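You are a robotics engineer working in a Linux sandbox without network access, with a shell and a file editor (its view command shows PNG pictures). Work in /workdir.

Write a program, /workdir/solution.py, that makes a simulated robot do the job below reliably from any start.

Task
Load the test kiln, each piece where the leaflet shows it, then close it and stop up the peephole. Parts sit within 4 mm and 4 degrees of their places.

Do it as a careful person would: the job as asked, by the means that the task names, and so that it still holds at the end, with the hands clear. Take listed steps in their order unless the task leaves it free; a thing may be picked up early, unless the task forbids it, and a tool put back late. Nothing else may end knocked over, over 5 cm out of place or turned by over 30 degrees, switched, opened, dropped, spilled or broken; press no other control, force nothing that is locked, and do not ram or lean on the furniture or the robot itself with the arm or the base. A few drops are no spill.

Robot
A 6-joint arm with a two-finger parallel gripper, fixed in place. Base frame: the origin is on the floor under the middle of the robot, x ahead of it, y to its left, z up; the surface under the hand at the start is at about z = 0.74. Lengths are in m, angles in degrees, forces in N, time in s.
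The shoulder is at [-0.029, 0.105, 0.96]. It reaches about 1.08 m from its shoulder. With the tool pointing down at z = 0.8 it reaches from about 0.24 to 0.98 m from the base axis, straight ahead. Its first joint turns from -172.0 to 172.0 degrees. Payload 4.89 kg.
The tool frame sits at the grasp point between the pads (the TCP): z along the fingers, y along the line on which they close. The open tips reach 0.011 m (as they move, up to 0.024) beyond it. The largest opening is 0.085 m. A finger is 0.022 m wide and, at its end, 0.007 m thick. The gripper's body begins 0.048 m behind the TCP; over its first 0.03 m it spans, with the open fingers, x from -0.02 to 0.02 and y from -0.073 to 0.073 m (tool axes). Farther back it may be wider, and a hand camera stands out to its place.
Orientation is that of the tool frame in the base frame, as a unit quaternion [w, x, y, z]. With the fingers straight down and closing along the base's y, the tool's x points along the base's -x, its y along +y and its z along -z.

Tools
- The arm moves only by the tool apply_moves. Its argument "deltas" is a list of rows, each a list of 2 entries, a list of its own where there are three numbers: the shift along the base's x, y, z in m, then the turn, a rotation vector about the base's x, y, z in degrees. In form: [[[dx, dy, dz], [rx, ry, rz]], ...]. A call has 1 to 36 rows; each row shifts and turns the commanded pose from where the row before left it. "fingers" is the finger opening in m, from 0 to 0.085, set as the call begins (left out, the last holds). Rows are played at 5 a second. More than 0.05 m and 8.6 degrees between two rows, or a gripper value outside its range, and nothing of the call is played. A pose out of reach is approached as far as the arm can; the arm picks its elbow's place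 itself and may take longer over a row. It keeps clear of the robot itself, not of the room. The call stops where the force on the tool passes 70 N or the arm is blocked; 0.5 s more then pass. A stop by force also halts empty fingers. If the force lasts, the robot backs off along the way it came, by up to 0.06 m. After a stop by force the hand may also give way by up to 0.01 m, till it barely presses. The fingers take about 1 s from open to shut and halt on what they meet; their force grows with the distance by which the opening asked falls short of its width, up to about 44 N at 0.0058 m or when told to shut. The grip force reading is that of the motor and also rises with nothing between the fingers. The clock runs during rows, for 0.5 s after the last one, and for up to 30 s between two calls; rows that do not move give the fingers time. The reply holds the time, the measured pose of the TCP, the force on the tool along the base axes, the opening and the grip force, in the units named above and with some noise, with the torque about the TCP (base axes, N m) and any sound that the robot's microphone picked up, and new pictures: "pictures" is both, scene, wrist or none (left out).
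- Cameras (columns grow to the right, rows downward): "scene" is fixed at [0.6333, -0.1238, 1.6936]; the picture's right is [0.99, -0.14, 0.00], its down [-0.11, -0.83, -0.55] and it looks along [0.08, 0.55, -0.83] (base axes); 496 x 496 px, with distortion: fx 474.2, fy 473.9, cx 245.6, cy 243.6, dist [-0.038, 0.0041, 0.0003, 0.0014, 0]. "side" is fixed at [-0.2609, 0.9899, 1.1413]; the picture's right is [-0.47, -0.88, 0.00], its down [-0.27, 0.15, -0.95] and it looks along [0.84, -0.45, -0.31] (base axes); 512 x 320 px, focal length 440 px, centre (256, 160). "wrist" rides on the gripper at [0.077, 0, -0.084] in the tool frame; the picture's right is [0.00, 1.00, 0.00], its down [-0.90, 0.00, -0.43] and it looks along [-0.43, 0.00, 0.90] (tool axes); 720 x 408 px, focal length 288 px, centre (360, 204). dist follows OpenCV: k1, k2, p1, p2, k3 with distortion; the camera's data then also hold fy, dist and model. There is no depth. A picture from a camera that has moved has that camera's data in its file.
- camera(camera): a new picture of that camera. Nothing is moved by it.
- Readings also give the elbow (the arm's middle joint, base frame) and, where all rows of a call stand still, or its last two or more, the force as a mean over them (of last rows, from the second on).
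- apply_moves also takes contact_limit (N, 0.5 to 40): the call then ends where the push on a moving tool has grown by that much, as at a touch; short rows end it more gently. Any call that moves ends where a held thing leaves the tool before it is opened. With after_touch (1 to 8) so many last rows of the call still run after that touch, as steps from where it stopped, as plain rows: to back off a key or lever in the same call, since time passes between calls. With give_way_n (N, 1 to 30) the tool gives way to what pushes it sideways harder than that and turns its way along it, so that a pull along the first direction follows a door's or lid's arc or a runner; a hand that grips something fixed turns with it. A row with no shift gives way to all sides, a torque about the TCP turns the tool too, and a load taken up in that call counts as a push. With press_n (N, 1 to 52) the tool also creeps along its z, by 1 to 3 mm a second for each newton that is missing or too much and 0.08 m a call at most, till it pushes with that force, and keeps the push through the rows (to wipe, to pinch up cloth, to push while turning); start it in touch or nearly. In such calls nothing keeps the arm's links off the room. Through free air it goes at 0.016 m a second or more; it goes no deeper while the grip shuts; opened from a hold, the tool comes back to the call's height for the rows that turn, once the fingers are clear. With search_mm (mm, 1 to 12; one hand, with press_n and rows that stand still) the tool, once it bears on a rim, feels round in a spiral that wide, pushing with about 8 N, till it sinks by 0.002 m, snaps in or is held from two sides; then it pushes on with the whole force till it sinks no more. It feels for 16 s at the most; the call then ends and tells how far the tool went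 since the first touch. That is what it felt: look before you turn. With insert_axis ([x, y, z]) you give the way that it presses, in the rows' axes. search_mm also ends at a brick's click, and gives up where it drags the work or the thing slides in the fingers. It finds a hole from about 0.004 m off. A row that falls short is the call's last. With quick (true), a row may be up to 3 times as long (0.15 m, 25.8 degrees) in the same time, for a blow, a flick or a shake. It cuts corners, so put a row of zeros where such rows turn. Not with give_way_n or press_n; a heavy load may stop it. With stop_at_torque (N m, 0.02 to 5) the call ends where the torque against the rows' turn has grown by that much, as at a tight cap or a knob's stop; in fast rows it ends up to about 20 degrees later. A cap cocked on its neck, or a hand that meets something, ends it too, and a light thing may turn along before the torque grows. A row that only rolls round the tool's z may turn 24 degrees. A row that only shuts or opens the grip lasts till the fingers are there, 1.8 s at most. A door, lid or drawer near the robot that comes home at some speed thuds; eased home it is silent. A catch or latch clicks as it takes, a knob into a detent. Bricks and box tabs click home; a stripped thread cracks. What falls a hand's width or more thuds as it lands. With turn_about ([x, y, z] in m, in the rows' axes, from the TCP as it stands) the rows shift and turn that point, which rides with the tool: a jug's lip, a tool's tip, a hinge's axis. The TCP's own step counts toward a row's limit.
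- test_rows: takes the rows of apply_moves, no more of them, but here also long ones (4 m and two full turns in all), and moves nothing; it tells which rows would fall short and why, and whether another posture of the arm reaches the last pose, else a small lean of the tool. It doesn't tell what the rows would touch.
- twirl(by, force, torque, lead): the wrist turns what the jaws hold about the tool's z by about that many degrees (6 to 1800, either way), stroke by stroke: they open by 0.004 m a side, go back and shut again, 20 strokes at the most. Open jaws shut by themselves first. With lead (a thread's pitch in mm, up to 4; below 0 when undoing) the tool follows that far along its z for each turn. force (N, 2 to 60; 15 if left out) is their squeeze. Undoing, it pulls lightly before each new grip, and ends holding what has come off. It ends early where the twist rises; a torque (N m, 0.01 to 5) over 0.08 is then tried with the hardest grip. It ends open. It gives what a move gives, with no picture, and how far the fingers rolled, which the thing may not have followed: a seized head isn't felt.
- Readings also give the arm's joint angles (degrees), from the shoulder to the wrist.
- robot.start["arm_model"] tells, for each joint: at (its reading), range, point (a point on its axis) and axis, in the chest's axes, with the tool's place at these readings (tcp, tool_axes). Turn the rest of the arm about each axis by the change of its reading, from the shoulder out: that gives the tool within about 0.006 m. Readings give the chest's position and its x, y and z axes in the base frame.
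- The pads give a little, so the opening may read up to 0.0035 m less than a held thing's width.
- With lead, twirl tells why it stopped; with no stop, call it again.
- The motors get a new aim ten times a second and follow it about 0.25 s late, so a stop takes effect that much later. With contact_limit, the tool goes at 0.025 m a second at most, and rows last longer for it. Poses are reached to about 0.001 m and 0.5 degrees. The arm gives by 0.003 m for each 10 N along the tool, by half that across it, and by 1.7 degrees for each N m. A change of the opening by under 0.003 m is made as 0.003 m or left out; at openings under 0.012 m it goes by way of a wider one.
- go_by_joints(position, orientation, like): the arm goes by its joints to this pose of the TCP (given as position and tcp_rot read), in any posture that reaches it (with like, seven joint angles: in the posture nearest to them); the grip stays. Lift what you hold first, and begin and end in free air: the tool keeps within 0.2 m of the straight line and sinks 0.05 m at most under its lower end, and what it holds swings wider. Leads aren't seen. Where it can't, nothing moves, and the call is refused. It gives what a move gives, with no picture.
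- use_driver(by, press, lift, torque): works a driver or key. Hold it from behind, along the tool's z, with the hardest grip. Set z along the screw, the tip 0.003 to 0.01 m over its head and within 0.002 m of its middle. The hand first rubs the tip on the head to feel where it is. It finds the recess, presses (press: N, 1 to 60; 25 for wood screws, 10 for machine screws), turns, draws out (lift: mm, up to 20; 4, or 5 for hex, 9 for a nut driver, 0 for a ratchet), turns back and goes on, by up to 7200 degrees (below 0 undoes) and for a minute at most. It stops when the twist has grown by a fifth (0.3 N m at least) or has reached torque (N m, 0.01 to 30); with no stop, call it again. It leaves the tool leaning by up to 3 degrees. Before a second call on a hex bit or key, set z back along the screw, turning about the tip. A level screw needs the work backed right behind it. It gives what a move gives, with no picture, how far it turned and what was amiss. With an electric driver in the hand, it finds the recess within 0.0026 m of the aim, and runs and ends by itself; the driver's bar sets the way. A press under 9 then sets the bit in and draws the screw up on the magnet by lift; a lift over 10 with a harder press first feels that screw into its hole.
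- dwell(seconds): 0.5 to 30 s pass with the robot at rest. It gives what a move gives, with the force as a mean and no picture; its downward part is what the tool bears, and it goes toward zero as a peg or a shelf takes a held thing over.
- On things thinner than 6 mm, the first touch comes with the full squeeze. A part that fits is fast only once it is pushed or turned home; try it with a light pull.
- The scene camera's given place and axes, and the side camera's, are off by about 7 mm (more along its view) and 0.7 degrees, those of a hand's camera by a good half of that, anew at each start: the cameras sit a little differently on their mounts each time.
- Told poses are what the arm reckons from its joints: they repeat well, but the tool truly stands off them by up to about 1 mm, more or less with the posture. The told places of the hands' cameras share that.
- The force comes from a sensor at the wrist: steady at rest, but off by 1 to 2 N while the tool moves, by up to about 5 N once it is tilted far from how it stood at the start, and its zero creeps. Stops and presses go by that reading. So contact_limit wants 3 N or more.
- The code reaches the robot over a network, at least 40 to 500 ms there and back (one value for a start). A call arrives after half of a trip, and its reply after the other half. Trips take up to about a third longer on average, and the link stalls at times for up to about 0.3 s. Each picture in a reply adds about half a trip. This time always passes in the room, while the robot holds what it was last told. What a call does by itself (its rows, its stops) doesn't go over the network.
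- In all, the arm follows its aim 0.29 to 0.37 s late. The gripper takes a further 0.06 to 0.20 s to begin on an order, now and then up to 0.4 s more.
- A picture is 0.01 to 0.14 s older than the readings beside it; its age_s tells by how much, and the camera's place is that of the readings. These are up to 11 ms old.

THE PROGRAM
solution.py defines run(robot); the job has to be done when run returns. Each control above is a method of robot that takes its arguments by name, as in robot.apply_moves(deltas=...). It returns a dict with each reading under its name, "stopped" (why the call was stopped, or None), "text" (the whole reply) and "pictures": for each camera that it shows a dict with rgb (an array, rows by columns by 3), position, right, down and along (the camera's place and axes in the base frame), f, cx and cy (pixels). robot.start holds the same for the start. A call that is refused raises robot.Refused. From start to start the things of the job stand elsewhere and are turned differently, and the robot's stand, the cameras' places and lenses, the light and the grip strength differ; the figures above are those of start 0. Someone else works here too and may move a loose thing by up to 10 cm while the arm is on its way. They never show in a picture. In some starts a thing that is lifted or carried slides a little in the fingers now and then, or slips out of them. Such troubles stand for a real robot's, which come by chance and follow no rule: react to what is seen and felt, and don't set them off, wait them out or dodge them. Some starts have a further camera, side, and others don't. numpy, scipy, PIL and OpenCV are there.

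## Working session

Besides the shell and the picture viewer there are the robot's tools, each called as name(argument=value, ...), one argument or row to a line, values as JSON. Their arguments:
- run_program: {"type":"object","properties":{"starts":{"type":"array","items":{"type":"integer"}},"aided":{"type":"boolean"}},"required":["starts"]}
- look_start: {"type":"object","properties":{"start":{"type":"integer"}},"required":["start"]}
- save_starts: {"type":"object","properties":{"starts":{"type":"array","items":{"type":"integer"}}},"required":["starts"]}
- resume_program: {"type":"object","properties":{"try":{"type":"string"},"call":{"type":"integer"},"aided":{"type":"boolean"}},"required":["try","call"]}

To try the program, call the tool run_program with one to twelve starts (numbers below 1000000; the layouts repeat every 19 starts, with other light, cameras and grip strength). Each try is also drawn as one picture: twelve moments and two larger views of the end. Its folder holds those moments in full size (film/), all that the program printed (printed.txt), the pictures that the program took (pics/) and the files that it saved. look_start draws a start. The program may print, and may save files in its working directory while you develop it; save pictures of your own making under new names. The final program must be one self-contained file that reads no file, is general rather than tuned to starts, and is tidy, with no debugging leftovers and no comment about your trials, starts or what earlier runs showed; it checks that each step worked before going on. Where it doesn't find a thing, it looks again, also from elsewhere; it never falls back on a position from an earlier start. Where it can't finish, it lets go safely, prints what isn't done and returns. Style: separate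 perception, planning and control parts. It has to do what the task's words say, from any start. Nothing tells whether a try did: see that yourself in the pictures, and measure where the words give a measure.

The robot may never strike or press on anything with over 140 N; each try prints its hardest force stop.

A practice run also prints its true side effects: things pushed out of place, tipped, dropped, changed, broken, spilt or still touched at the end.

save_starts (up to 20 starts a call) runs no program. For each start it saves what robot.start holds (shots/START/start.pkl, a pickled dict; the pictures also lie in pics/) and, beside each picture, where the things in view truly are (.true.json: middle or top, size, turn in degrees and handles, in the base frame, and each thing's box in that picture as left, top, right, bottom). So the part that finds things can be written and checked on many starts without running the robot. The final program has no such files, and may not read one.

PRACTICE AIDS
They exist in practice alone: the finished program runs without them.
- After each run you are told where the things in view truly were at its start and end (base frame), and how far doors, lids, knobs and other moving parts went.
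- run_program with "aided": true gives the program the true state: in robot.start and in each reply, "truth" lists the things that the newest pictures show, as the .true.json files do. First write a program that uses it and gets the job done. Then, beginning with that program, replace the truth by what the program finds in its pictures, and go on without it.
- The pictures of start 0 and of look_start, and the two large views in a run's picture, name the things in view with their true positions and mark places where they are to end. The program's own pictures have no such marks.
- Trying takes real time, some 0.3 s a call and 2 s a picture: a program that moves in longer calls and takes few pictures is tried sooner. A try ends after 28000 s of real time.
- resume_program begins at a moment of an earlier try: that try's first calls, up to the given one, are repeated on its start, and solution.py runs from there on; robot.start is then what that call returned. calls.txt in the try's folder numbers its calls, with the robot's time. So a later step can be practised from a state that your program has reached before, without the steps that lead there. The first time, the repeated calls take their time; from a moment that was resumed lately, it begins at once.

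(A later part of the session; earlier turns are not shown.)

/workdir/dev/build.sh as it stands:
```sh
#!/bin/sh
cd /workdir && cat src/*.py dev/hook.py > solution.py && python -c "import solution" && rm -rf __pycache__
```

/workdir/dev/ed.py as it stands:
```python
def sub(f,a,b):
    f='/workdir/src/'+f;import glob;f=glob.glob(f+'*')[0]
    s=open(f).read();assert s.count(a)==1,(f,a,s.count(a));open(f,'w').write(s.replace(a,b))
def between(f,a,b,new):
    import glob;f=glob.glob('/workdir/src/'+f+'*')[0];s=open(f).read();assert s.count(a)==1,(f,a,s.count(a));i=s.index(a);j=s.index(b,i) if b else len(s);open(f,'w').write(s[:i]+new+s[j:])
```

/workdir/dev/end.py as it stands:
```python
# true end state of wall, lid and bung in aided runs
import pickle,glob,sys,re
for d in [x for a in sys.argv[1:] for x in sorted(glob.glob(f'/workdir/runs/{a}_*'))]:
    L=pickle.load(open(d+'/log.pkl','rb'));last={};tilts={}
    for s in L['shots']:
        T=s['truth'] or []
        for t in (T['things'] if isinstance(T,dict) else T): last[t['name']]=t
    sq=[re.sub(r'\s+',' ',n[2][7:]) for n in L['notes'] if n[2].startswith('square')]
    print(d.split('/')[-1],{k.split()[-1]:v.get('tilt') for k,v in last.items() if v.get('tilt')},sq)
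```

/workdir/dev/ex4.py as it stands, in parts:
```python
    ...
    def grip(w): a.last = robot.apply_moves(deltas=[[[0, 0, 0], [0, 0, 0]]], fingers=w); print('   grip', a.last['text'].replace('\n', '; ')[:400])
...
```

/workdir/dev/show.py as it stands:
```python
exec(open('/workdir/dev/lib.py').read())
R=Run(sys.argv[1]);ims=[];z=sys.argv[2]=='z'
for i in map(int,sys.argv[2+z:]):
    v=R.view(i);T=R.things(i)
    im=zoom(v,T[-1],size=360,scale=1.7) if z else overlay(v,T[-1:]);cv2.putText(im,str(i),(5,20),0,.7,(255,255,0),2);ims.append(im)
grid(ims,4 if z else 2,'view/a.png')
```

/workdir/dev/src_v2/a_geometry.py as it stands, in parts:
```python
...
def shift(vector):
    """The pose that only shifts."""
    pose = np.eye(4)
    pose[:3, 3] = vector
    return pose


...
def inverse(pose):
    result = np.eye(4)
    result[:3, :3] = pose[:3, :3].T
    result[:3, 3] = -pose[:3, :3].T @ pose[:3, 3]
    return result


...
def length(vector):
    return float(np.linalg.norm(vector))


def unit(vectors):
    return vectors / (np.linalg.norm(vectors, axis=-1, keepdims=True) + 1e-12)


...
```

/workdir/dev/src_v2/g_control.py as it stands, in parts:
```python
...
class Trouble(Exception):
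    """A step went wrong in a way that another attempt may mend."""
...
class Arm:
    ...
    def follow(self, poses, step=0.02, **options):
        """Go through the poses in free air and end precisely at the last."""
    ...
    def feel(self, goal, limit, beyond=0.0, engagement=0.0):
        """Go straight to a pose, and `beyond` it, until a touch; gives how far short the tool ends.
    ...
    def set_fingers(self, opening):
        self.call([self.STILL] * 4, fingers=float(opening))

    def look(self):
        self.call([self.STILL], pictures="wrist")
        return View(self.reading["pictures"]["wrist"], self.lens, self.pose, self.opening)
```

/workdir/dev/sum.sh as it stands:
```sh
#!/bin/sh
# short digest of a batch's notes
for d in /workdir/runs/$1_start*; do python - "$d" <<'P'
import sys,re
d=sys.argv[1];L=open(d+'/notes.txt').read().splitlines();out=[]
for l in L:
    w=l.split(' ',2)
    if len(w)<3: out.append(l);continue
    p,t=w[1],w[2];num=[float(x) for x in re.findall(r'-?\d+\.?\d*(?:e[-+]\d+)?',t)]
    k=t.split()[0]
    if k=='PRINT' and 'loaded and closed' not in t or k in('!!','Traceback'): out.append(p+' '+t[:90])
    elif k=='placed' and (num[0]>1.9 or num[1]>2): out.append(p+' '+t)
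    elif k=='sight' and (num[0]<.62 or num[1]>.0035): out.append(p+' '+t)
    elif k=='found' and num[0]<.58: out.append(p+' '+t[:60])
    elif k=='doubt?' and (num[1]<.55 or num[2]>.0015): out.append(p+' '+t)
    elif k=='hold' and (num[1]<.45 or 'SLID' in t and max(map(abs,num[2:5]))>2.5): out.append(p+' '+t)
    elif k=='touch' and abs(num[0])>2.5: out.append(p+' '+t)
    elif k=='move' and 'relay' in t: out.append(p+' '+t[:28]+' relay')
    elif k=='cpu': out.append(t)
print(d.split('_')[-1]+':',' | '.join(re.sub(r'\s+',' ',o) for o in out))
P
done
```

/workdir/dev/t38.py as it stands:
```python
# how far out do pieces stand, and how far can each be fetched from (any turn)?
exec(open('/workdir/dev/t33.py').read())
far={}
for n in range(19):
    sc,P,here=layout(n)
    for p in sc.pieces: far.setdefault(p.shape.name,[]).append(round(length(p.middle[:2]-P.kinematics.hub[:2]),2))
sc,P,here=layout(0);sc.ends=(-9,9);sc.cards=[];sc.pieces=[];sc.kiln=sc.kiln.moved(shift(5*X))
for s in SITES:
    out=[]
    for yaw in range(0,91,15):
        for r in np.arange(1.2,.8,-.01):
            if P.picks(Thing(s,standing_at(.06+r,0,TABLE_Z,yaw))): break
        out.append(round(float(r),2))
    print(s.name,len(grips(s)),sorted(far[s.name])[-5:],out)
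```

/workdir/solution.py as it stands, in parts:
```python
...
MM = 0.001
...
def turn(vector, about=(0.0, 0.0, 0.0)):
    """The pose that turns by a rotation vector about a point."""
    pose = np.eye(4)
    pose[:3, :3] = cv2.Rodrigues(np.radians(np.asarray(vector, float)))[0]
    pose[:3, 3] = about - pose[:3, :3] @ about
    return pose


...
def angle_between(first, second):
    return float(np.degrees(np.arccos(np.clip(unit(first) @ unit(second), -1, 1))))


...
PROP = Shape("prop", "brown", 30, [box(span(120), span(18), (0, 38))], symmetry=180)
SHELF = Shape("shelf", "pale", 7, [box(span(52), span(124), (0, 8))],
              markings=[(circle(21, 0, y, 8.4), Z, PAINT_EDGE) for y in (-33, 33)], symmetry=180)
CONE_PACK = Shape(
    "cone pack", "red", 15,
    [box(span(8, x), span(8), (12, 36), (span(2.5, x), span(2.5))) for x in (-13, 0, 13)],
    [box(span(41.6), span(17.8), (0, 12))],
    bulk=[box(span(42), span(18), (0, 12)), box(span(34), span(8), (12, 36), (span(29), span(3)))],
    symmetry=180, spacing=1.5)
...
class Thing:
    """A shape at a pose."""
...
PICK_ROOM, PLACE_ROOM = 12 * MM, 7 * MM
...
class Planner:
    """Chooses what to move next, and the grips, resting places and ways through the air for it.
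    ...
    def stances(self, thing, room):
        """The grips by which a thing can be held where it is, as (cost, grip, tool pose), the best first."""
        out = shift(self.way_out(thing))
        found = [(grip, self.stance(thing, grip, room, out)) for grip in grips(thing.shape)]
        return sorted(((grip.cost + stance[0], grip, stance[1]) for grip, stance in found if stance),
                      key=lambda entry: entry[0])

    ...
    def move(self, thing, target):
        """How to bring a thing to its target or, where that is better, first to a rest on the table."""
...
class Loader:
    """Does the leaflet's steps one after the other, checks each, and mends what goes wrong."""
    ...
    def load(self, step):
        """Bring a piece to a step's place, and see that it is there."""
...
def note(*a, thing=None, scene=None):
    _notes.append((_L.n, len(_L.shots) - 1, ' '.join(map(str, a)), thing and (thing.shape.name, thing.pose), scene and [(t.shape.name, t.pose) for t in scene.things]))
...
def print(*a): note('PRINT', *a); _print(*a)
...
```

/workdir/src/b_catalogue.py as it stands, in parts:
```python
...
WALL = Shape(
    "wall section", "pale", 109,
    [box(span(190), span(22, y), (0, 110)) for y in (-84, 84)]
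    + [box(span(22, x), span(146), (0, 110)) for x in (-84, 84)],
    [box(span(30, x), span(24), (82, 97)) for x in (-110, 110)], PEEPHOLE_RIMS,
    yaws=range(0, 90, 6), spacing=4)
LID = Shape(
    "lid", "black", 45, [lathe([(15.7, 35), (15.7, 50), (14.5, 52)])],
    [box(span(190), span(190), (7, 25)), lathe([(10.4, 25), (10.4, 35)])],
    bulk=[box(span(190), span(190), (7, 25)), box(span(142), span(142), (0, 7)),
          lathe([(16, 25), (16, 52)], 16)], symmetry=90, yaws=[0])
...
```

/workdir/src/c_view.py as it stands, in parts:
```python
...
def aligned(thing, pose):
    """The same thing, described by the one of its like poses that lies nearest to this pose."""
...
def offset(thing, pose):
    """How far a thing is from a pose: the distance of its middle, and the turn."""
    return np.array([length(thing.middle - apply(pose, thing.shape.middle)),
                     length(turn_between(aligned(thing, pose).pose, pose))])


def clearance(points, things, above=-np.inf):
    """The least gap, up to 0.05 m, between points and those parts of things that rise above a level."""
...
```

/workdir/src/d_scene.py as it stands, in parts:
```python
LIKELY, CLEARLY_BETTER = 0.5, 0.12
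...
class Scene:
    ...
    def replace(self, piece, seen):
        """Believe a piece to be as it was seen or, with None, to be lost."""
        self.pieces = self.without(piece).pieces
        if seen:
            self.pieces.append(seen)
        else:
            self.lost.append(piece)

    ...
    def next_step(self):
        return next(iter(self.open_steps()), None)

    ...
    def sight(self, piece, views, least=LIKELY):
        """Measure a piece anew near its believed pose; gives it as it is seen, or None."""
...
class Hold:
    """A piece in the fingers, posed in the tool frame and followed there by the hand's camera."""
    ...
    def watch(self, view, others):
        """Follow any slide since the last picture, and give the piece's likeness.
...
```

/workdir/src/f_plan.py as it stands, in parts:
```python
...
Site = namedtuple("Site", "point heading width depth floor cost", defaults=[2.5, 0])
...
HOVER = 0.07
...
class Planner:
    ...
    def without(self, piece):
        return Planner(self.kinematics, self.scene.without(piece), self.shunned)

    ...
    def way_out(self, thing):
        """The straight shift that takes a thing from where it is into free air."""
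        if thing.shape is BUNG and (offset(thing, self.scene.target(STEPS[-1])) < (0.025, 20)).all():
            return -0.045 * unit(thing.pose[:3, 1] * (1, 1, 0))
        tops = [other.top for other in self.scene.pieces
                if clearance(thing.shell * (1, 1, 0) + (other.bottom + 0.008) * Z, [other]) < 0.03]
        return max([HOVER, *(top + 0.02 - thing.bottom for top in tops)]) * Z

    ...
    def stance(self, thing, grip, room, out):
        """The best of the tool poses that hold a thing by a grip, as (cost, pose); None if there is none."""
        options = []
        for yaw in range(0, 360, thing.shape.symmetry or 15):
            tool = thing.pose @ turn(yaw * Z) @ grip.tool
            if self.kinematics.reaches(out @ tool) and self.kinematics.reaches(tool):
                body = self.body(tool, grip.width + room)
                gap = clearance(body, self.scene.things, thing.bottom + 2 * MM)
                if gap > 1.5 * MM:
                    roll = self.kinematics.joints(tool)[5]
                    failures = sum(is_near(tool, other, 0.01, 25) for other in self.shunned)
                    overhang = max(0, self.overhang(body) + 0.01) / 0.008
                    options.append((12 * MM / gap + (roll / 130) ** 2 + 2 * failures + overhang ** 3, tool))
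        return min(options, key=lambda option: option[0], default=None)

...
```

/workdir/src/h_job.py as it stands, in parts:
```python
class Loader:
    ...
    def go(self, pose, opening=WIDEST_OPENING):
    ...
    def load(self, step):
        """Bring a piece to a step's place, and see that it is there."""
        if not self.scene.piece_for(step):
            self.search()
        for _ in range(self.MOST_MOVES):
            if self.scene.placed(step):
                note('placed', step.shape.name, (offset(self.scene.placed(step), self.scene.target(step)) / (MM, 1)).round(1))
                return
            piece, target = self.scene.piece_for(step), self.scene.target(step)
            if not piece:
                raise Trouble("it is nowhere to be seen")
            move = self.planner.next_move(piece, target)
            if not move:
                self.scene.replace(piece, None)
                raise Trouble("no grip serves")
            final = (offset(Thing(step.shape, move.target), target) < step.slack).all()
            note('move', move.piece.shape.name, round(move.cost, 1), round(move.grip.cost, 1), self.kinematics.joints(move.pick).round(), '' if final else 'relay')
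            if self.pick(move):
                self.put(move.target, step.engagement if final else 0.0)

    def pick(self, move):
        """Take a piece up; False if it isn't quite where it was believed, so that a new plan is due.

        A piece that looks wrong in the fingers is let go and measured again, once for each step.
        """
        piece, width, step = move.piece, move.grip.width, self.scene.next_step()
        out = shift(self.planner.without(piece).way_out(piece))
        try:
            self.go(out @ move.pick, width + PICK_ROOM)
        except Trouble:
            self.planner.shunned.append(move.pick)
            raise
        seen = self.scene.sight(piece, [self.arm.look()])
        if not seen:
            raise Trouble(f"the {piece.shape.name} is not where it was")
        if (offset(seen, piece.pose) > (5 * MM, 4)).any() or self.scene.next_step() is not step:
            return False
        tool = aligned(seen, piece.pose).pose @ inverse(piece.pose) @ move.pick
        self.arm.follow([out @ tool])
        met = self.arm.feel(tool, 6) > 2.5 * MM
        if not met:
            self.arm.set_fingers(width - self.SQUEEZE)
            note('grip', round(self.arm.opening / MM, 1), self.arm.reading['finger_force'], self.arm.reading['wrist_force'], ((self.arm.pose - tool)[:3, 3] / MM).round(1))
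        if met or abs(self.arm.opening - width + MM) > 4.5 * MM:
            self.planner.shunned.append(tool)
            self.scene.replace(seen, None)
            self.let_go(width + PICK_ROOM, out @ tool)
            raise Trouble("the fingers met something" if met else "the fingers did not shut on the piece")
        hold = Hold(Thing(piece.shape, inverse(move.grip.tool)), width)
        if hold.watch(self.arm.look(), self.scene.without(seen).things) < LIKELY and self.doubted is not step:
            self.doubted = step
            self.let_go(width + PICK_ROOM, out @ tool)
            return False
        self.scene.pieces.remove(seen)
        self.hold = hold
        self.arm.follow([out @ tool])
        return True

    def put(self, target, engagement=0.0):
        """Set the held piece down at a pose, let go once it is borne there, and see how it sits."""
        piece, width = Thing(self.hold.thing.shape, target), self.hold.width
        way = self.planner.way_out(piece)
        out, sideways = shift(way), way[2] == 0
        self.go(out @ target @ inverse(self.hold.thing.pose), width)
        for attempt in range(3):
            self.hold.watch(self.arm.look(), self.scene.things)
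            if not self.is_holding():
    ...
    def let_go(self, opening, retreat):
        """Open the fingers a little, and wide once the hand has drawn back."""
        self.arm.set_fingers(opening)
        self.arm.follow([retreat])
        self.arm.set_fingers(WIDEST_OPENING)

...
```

```bash
cd /workdir && export OMP_NUM_THREADS=1 OPENBLAS_NUM_THREADS=1 && python - <<'E'
exec(open('/workdir/dev/ed.py').read())
between('f','''    WALL: [Site((aside, y, 95)''','''    LID: [Site(''','''    WALL: [Site((aside, y, 95), heading, 22, 18, cost=abs(aside) / 6 + (aside / 45) ** 4)
           for y in (-84, 84) for heading in (0, 180) for aside in (0, -20, 20, -40, 40, -55, 55)]
    + [Site((x, way * aside, z), heading, 22, depth, cost=cost)
       for x in (-84, 84) for heading in (90, -90) for way in (-1, 1)
       for aside, z, depth, cost in ((30, 95, 18, 5), (45, 95, 18, 8), (36, 100, 12, 9))],
''')
E
(python dev/t38.py > /tmp/a.txt 2>&1 &  python dev/t33.py 0 2 3 8 9 16 > /tmp/b.txt 2>&1; wait); grep wall /tmp/a.txt; cat /tmp/b.txt; cat dev/mkexp.py
```

```text
wall section 314 [1.01, 1.03, 1.03, 1.04, 1.04] [1.09, 1.11, 1.11, 1.1, 1.11, 1.1, 1.08]
0 10  | wall c8.7 g7.0(2s)
2 6  | wall c11.2 g9.0(0s)
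3 9  | wall c12.1 g2.5(2s) c1.8 g0.0(1s)
8 9  | wall c11.7 g2.5(2s) c1.7 g0.0(1s)
9 7  | wall c6.9 g5.2(0s)
16 9  | wall c11.2 g9.0(0s) | bung c9.5 g0.0(2s) c4.4 g0.2(1s)
# python dev/mkexp.py RUN CALL exp.py : solution.py = sources + state of that run at that call + the experiment
exec(open('/workdir/dev/lib.py').read())
R=Run(sys.argv[1]);call=int(sys.argv[2]);T=[[t.shape.name,t.pose] for t in R.scene];held=None
for n in R.notes:
    if n[0]<=call and n[3] and n[2].startswith('sight'):
        nm,p=n[3];same=[t for t in T if t[0]==nm];last=held if held and held[0]==nm else min(same,key=lambda t:length((t[1]-p)[:3,3]));last[1]=p;cur=last;held=None
    if n[0]<=call and n[2].startswith('hold'): held=cur
src=''.join(open(f).read() for f in sorted(glob.glob('/workdir/src/*.py')))
src+=f'''
STATE=dict(things={[(a,p.tolist()) for a,p in T]},seat={R.lens.seat.tolist()},mount={R.mount.tolist()},grey={R.grey.tolist()},model={R.start['arm_model']},chest={R.start['chest position']})
def restore(robot):
    names={{s.name:s for s in [KILN,LEAFLET,PLAN_CARD]+[st.shape for st in STEPS]}}
    L=Loader.__new__(Loader);L.arm=Arm.__new__(Arm);a=L.arm;a.robot=robot;a.reading=robot.start;a.aim=a.pose;a.lens=Lens.__new__(Lens)
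    a.lens.seat,a.lens.mount,a.lens.grey=map(np.array,(STATE['seat'],STATE['mount'],STATE['grey']))
    L.kinematics=Kinematics({{'arm_model':STATE['model'],'chest position':STATE['chest']}});T=[Thing(names[n],np.array(p)) for n,p in STATE['things']]
    L.scene=s=Scene(T[0]);s.cards=[t for t in T if t.shape in(LEAFLET,PLAN_CARD)];s.pieces=[t for t in T[1:] if t not in s.cards]
    c=np.vstack([apply(s.kiln.pose,rectangle((-500,500),(-270,150),0))])*(1,1,0);s.table=Solid(np.vstack([c,c+2*Z]));L.planner=Planner(L.kinematics,s);L.hold=None
    return L
def note(*a,**k): pass
'''+open(sys.argv[3]).read()
open('/workdir/solution.py','w').write(src)
```

```bash
cd /workdir && cat > dev/force.py <<'E'

# ---- experiment: force the extreme grips on the first pick of each piece
_picks = Planner.picks
_tried = Counter()
_pick = Loader.pick
def _lean(g): return angle_between(g.tool[:3, 2], -Z)
def picks(self, thing):
    s = thing.shape; odd = int(_L.start['position'][0] * 1e4) % 2
    if s is PROP and thing.bottom < self.scene.level + .01 and _tried[s] < 2:
        for tip in ((20, -20), (10, -10))[_tried[s]]:
            f = self.stances(Thing(s, thing.pose @ turn(tip * X, 0.027 * Z)), PICK_ROOM)
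            if f: return f
    f = _picks(self, thing)
    if _tried[s] >= 1: return f
    want = {CONE_PACK: lambda g: _lean(g) > 35, SHELF: lambda g: _lean(g) > 25,
            WALL: (lambda g: _lean(g) > 35 and abs(g.tool[0, 3]) > .08) if odd else (lambda g: _lean(g) > 35 and abs(g.tool[1, 3]) > .08 and abs(g.tool[0, 3]) > .05)}.get(s, lambda g: _lean(g) > 45)
    return [e for e in f if want(e[1])] or f
def pick(self, move):
    note('FORCED lean', round(_lean(move.grip)), (move.grip.tool[:3, 3] / MM).round())
    r = _pick(self, move)
    _tried[move.piece.shape] += bool(r)
    return r
Planner.picks = picks; Loader.pick = pick
E
sh dev/build.sh && cat dev/force.py >> solution.py; python - <<'E'
import pickle
for n in range(19): print(n,int(pickle.load(open(f'/workdir/shots/{n}/start.pkl','rb'))['position'][0]*1e4)%2,end='; ')
E
```

```text
0 1; 1 0; 2 1; 3 0; 4 0; 5 0; 6 0; 7 1; 8 0; 9 1; 10 1; 11 1; 12 0; 13 1; 14 0; 15 1; 16 0; 17 1; 18 1; 
```

run_program(
  starts=[6,13,15],
  aided=true,
)

```text
start 6: the program ran to its end; ended at 680 s after 288 calls; force stops 0; side effects: none; picture: runs/026_start6/film.png
truly, at the start (base frame, m): kiln prop middle [0.191, 0.754, 0.759], turned -40.0 degrees; kiln shelf middle [0.329, 0.698, 0.744], turned -52.0 degrees; kiln prop middle [0.241, 0.815, 0.759], turned 147.0 degrees; kiln shelf middle [0.403, 0.554, 0.744], turned 63.0 degrees; pink unfired dish middle [0.519, 0.465, 0.751], turned 103.0 degrees; yellow unfired dish middle [0.603, 0.38, 0.751], turned 51.0 degrees; blue unfired cup middle [0.734, 0.395, 0.759], turned 0.0 degrees; green unfired vase middle [0.712, 0.709, 0.761], turned 57.0 degrees; purple unfired bowl middle [0.785, 0.241, 0.754], turned -158.0 degrees;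 witness cone pack middle [0.783, 0.474, 0.758], turned -168.0 degrees; kiln wall section middle [0.451, 0.855, 0.795], turned -39.0 degrees; kiln lid middle [0.948, 0.325, 0.766], turned 45.0 degrees; peephole bung middle [0.643, 0.441, 0.752], turned -45.0 degrees
truly, at the end (base frame, m): kiln prop middle [0.573, 0.559, 0.802], turned 135.0 degrees; kiln shelf middle [0.632, 0.569, 0.825], turned -45.0 degrees; kiln prop middle [0.644, 0.63, 0.802], turned -45.0 degrees; kiln shelf middle [0.584, 0.62, 0.825], turned 136.0 degrees; pink unfired dish middle [0.587, 0.616, 0.794], turned 86.0 degrees; yellow unfired dish middle [0.63, 0.574, 0.794], turned 117.0 degrees; blue unfired cup middle [0.606, 0.643, 0.849], turned -52.0 degrees; green unfired vase middle [0.656, 0.593, 0.851], turned 114.0 degrees; purple unfired bowl middle [0.56, 0.595, 0.844], turned -165.0 degrees; witness cone pack middle [0.608, 0.547, 0.848], turned 135.0 degrees; kiln wall section middle [0.607, 0.594, 0.83], turned -45.0 degrees; kiln lid middle [0.607, 0.593, 0.904], turned 45.0 degrees; peephole bung middle [0.643, 0.441, 0.752], turned -45.0 degrees
bung: the bung is not where it was
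bung: the bung is not where it was
bung: the bung is not where it was
bung: the bung is not where it was
bung: the bung is not where it was
bung: the bung is not where it was
bung: the bung is not where it was
bung: the bung is not where it was
Given up (too many attempts). Not in place: bung.

start 13: the program ran to its end; ended at 736 s after 325 calls; force stops 0; side effects: none; picture: runs/026_start13/film.png
truly, at the start (base frame, m): kiln prop middle [0.262, 0.613, 0.759], turned -44.0 degrees; kiln shelf middle [0.379, 0.572, 0.744], turned -42.0 degrees; kiln prop middle [0.274, 0.723, 0.759], turned 118.0 degrees; kiln shelf middle [0.435, 0.504, 0.744], turned -37.0 degrees; pink unfired dish middle [0.599, 0.286, 0.751], turned -35.0 degrees; yellow unfired dish middle [0.689, 0.26, 0.751], turned 28.0 degrees; blue unfired cup middle [0.549, 0.339, 0.759], turned 169.0 degrees; green unfired vase middle [0.794, 0.512, 0.761], turned -16.0 degrees; purple unfired bowl middle [0.748, 0.337, 0.754], turned 37.0 degrees; witness cone pack middle [0.747, 0.188, 0.758], turned -121.0 degrees; kiln wall section middle [0.479, 0.761, 0.795], turned -49.0 degrees; kiln lid middle [0.931, 0.283, 0.766], turned 143.0 degrees; peephole bung middle [0.841, 0.159, 0.752], turned -104.0 degrees
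truly, at the end (base frame, m): kiln prop middle [0.679, 0.524, 0.802], turned 135.0 degrees; kiln shelf middle [0.669, 0.464, 0.825], turned -45.0 degrees; kiln prop middle [0.608, 0.452, 0.802], turned -45.0 degrees; kiln shelf middle [0.618, 0.513, 0.825], turned -45.0 degrees; pink unfired dish middle [0.622, 0.51, 0.794], turned -61.0 degrees; yellow unfired dish middle [0.666, 0.466, 0.794], turned 118.0 degrees; blue unfired cup middle [0.642, 0.535, 0.849], turned 129.0 degrees; green unfired vase middle [0.691, 0.487, 0.851], turned -15.0 degrees; purple unfired bowl middle [0.595, 0.489, 0.844], turned 6.0 degrees; witness cone pack middle [0.645, 0.44, 0.848], turned -46.0 degrees; kiln wall section middle [0.644, 0.489, 0.83], turned -45.0 degrees; kiln lid middle [0.645, 0.489, 0.904], turned 135.0 degrees; peephole bung middle [0.6, 0.396, 0.848], turned -45.0 degrees; test kiln leaflet middle [0.827, 0.746, 0.873], turned -43.0 degrees
The kiln is loaded and closed, and the peephole is stopped.

start 15: the program ran to its end; ended at 675 s after 283 calls; force stops 0; side effects: none; picture: runs/026_start15/film.png
truly, at the start (base frame, m): kiln prop middle [0.292, 0.666, 0.759], turned -53.0 degrees; kiln shelf middle [0.416, 0.625, 0.744], turned -44.0 degrees; kiln prop middle [0.376, 0.88, 0.759], turned -104.0 degrees; kiln shelf middle [0.472, 0.566, 0.744], turned -55.0 degrees; pink unfired dish middle [0.512, 0.46, 0.751], turned -16.0 degrees; yellow unfired dish middle [0.612, 0.335, 0.751], turned 79.0 degrees; blue unfired cup middle [0.717, 0.359, 0.759], turned -156.0 degrees; green unfired vase middle [0.784, 0.252, 0.761], turned -155.0 degrees; purple unfired bowl middle [0.888, 0.404, 0.754], turned -45.0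 degrees; witness cone pack middle [0.775, 0.166, 0.758], turned 159.0 degrees; kiln wall section middle [0.539, 0.785, 0.795], turned -46.0 degrees; kiln lid middle [0.995, 0.236, 0.766], turned -127.0 degrees; peephole bung middle [0.906, 0.09, 0.752], turned -75.0 degrees
truly, at the end (base frame, m): kiln prop middle [0.715, 0.56, 0.802], turned 135.0 degrees; kiln shelf middle [0.702, 0.499, 0.825], turned -45.0 degrees; kiln prop middle [0.643, 0.488, 0.802], turned 135.0 degrees; kiln shelf middle [0.654, 0.548, 0.825], turned -45.0 degrees; pink unfired dish middle [0.657, 0.545, 0.794], turned -38.0 degrees; yellow unfired dish middle [0.7, 0.502, 0.794], turned 171.0 degrees; blue unfired cup middle [0.676, 0.571, 0.849], turned 96.0 degrees; green unfired vase middle [0.728, 0.523, 0.851], turned -121.0 degrees; purple unfired bowl middle [0.629, 0.524, 0.844], turned -73.0 degrees; witness cone pack middle [0.681, 0.476, 0.848], turned 135.0 degrees; kiln wall section middle [0.679, 0.524, 0.83], turned -45.0 degrees; kiln lid middle [0.679, 0.524, 0.904], turned -135.0 degrees; peephole bung middle [0.636, 0.431, 0.848], turned -45.0 degrees; test kiln leaflet middle [0.911, 0.756, 0.873], turned -48.0 degrees
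The kiln is loaded and closed, and the peephole is stopped.
```

```bash
cd /workdir && sh dev/sum.sh 026 | cut -c1-900; python dev/end.py 026; grep -h -A4 FORCED runs/026_start13/notes.txt | grep -v "^--" | cut -d' ' -f3- | cut -c1-90 | grep -v "^sight\|^grip" | tr -s ' ' | head -50; grep -h FORCED runs/026_start{6,15}/notes.txt | cut -d' ' -f5- | tr -s ' '| tr '\n' ';'; i=$(grep -m1 "bung is not where" runs/026_start6/notes.txt | cut -d' ' -f2 | tr -d p); python dev/show.py 026_start6 $i $((i+1))
```

```text
start13: p13 hold pink dish 0.6 0.86 [ 1.8 0.1 -2.8] [-0. 1.2 0. ] SLID | p14 sight pink dish 0.72 [0.0037 0.0029] | p21 hold yellow dish 0.61 0.79 [ 1.2 -0.1 -2.7] [-0.1 -1. 0.1] SLID | p22 sight yellow dish 0.8 [0.0036 0.003 ] | p60 sight purple bowl 0.61 [0.0027 0.0031] | p69 hold wall section 0.21 0.56 [ 2.5 -2.2 2.6] [ 1.8 1.1 -0.5] SLID | cpu 69 sim 735.5 pictures 85
start15: p37 sight green vase 0.59 [0.0022 0.0005] | p39 hold green vase 0.57 0.7 [ 2.2 0.4 -3.1] [-0.2 1.4 0.2] SLID | p40 sight green vase 0.57 [0.0041 0.0005] | p51 sight purple bowl 0.54 [0.0009 0.0005] | p53 hold purple bowl 0.25 0.25 | p54 sight purple bowl 0.58 [0.001 0.0006] | p56 doubt? blue cup 2 0.86 [0.0019 0.0001] | cpu 66 sim 675.1 pictures 78
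start6: p49 sight purple bowl 0.6 [0.0011 0.0015] | p52 sight purple bowl 0.6 [0.0008 0.0014] | p65 sight bung 0.0 [0.0002 0.0015] | p65 PRINT bung: the bung is not where it was | p68 sight bung 0.0 [0.0002 0.0015] | p68 PRINT bung: the bung is not where it was | p71 sight bung 0.0 [0. 0.0015] | p71 PRINT bung: the bung is not where it was | p74 sight bung 0.0 [0.0002 0.0015] | p74 PRINT bung: the bung is not where it was | p77 sight bung 0.0 [0.0003 0.0015] | p77 PRINT bung: the bung is not where it was | p80 sight bung 0.0 [0. 0.0015] | p80 PRINT bung: the bung is not where it was | p83 sight bung 0.0 [0.0002 0.0015] | p83 PRINT bung: the bung is not where it was | p86 sight bung 0.0 [0. 0.0015] | p86 PRINT bung: the bung is not where it was | p86 PRINT Given up (too many attempts). Not in place: bung. | cpu 73 sim 679.6 pictures 87
026_start13 {'bung': 3} ['-1.0 [ 2.9 -0.7 0.2] [-1. -0.3 -0.1] 3']
026_start15 {'bung': 3} ['-0.8 [ 2.8 -0.6 0.6] [-0.6 -0.7 -0. ] 3']
026_start6 {} []
FORCED lean 50 [-8. 0. 25.]
hold pink dish 0.68 0.8 [-0.9 -0. 1.6] [-0. 0.5 0. ] 
hold pink dish 0.6 0.86 [ 1.8 0.1 -2.8] [-0. 1.2 0. ] SLID
FORCED lean 0 [-0. 0. 28.]
hold pink dish 0.65 0.77 [-0.1 -0.1 0.6] [-0.1 -0.3 0. ] 
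hold pink dish 0.74 0.74
FORCED lean 50 [-8. 0. 25.]
hold yellow dish 0.61 0.72 [-0.7 -0. 1. ] [-0. -1.6 0. ] 
hold yellow dish 0.61 0.79 [ 1.2 -0.1 -2.7] [-0.1 -1. 0.1] SLID
FORCED lean 0 [-0. 0. 28.]
hold yellow dish 0.69 0.82 [-0.2 -0.2 0.5] [-0.2 -0.8 0. ] 
hold yellow dish 0.76 0.76
FORCED lean 0 [-0. 0. 40.]
hold prop 0.8 0.9 [0.1 0.1 0.1] [ 0.1 -0.2 0.1] 
hold prop 0.9 0.9
FORCED lean 0 [-0. 0. 40.]
hold prop 0.77 0.89 [ 0.1 0.1 -0.5] [ 0.1 -0. 0.2] 
hold prop 0.81 0.81
FORCED lean 30 [-0. -3. 25.]
hold shelf 0.8 0.89 [-0.1 -0. -0.2] [-0.1 -0.2 0.2] 
hold shelf 0.82 0.82
FORCED lean 10 [-0. -3. 24.]
hold shelf 0.62 0.92 [-0.6 -0. 0.1] [-0.1 -0.3 -0.2] 
hold shelf 0.8 0.8
FORCED lean 0 [-0. 0. 31.]
hold green vase 0.63 0.79 [ 1.2 -0.1 -1.4] [-0.1 0.6 0. ] 
hold green vase 0.81 0.81
FORCED lean 50 [-7. 0. 32.]
hold blue cup 0.59 0.74 [ 0.8 -0.2 -1.2] [0. 0.6 0.1] 
hold blue cup 0.52 0.79 [ 0.8 0. -1.4] [-0. 1.2 0. ] SLID
FORCED lean 40 [-0. -6. 26.]
hold cone pack 0.64 0.76 [-0.7 -0.1 -0.4] [ 0.2 -4.2 0.1] 
hold cone pack 0.74 0.74
FORCED lean 50 [-6. 0. 29.]
hold purple bowl 0.45 0.6 [ 0.7 -0.1 -2.6] [-0.5 -2. 0.6] 
hold purple bowl 0.63 0.8 [ 0.9 -0.2 -2.2] [ 0.3 -0.5 -0.3] SLID
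FORCED lean 0 [-0. 0. 32.]
hold purple bowl 0.49 0.73 [ 0.8 -0.4 -0.5] [ 0.1 -0.2 -0. ] 
hold purple bowl 0.72 0.72
FORCED lean 40 [ 84. -44. 109.]
hold wall section 0.48 0.55 [ 1.4 -1.5 -0.2] [0.4 0.7 0.5] 
hold wall section 0.21 0.56 [ 2.5 -2.2 2.6] [ 1.8 1.1 -0.5] SLID
FORCED lean 50 [-7. -7. 51.]
hold lid 0.48 0.67 [-0.2 0.3 -0. ] [-0. -0.3 -0.1] 
hold lid 0.68 0.68
FORCED lean 50 [ -0. -34. 26.]
hold bung 0.7 0.95 [ 0.6 -0.1 -0.8] [ 0.1 0.7 -0.1] 
hold bung 0.92 0.92
50 [-8. 0. 25.];50 [-8. 0. 25.];0 [-0. 0. 40.];0 [-0. 0. 40.];30 [-0. -3. 25.];0 [-0. -0. 22.];20 [ 4. 0. 30.];50 [-7. 0. 32.];40 [-8. 0. 28.];50 [-6. 0. 29.];0 [ 0. -84. 101.];50 [-10. 0. 51.];50 [ -0. -34. 26.];50 [ -0. -34. 26.];50 [ -0. -34. 26.];50 [ -0. -34. 26.];50 [ -0. -34. 26.];50 [ -0. -34. 26.];50 [ -0. -34. 26.];50 [ -0. -34. 26.];50 [-8. 0. 25.];50 [-8. 0. 25.];0 [-0. 0. 40.];10 [-2. 0. 40.];30 [-0. -3. 25.];0 [-0. -0. 22.];50 [-10. 0. 26.];0 [-0. 0. 31.];50 [-7. 0. 32.];40 [-0. -6. 26.];0 [-0. -0. 24.];50 [-6. 0. 29.];40 [ 84. -44. 109.];50 [-5. -9. 51.];50 [ -0. -34. 26.];
```

View /workdir/view/a.png

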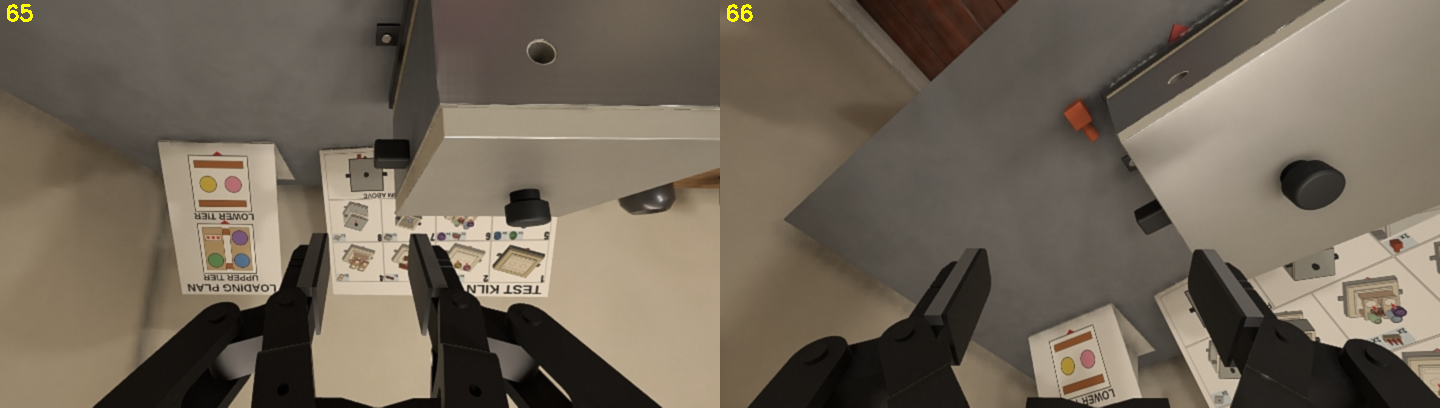

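```bash
cd /workdir && export OMP_NUM_THREADS=1 OPENBLAS_NUM_THREADS=1 && python - <<'E'
exec(open('/workdir/dev/ed.py').read())
between('h','''            if self.pick(move):''','''    def put(''','''            try:
                if self.pick(move):
                    self.put(move.target, step.engagement if final else 0.0)
            except Trouble:
                if not self.hold:
                    self.planner.shunned.append(move.pick)
                raise

    def pick(self, move):
        """Take a piece up; False if it isn't quite where it was believed, so that a new plan is due.

        A piece that looks wrong in the fingers is let go and measured again, once for each step.
        """
        piece, width, step = move.piece, move.grip.width, self.scene.next_step()
        way = self.planner.without(piece).way_out(piece)
        out, hover = shift(way), shift(unit(way) * min(length(way), HOVER))
        self.go(out @ move.pick, width + PICK_ROOM)
        if length(way) > HOVER:
            self.arm.follow([hover @ move.pick])
        seen = self.scene.sight(piece, [self.arm.look()])
        if not seen or (offset(seen, piece.pose) > (5 * MM, 4)).any() or self.scene.next_step() is not step:
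            self.arm.follow([out @ move.pick])
            if seen:
                return False
            raise Trouble(f"the {piece.shape.name} is not where it was")
        tool = aligned(seen, piece.pose).pose @ inverse(piece.pose) @ move.pick
        self.arm.follow([hover @ tool])
        met = self.arm.feel(tool, 6) > 2.5 * MM
        if not met:
            self.arm.set_fingers(width - self.SQUEEZE)
            note('grip', round(self.arm.opening / MM, 1), self.arm.reading['finger_force'], self.arm.reading['wrist_force'], ((self.arm.pose - tool)[:3, 3] / MM).round(1))
        if met or abs(self.arm.opening - width + MM) > 4.5 * MM:
            self.scene.replace(seen, None)
            self.let_go(width + PICK_ROOM, out @ tool)
            raise Trouble("the fingers met something" if met else "the fingers did not shut on the piece")
        hold = Hold(Thing(piece.shape, inverse(move.grip.tool)), width)
        if hold.watch(self.arm.look(), self.scene.without(seen).things) < LIKELY and self.doubted is not step:
            self.doubted = step
            self.let_go(width + PICK_ROOM, out @ tool)
            return False
        self.scene.pieces.remove(seen)
        self.hold = hold
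        self.arm.follow([out @ tool])
        return True

''')
sub('f','''                gap = clearance(body, self.scene.things, thing.bottom + 2 * MM)
''','''                swept = np.vstack([body + share * out[:3, 3] for share in (0, 0.25, 0.5, 0.75)])
                gap = clearance(swept, self.scene.things, thing.bottom + 2 * MM)
''')
E
(python dev/t33.py 0 1 2 3 4 5 6 7 8 9 > /tmp/a.txt 2>&1 &  python dev/t33.py 10 11 12 13 14 15 16 17 18 > /tmp/b.txt 2>&1; wait); cat /tmp/a.txt /tmp/b.txt
```

```text
0 19  | wall c8.7 g7.0(2s)
1 18  | prop c8.1 g3.3(1s) | bung c12.7 g3.0(3s) c3.7 g0.2(1s)
2 14  | wall c11.2 g9.0(0s)
3 19  | wall c12.1 g2.5(3s) c1.8 g0.0(2s)
4 14 
5 15 
6 15  | bung c7.4 g2.2(0s)
7 18 
8 19  | wall c11.7 g2.5(4s) c1.7 g0.0(2s)
9 15  | wall c6.9 g5.2(0s)
10 19  | prop c7.4 g2.2(2s)
11 20  | prop c7.3 g1.9(2s)
12 17 
13 16 
14 17  | blue c1.3 g0.2 o-6(2s)
15 14 
16 19  | wall c11.2 g9.0(0s) | bung c9.5 g0.0(4s) c4.4 g0.2(1s)
17 15 
18 23  | bung c9.9 g0.2(4s) c4.1 g0.2(1s)
```

```bash
cd /workdir && sh dev/build.sh && cp solution.py dev/solution_027.py
```

```text
(no output)
```

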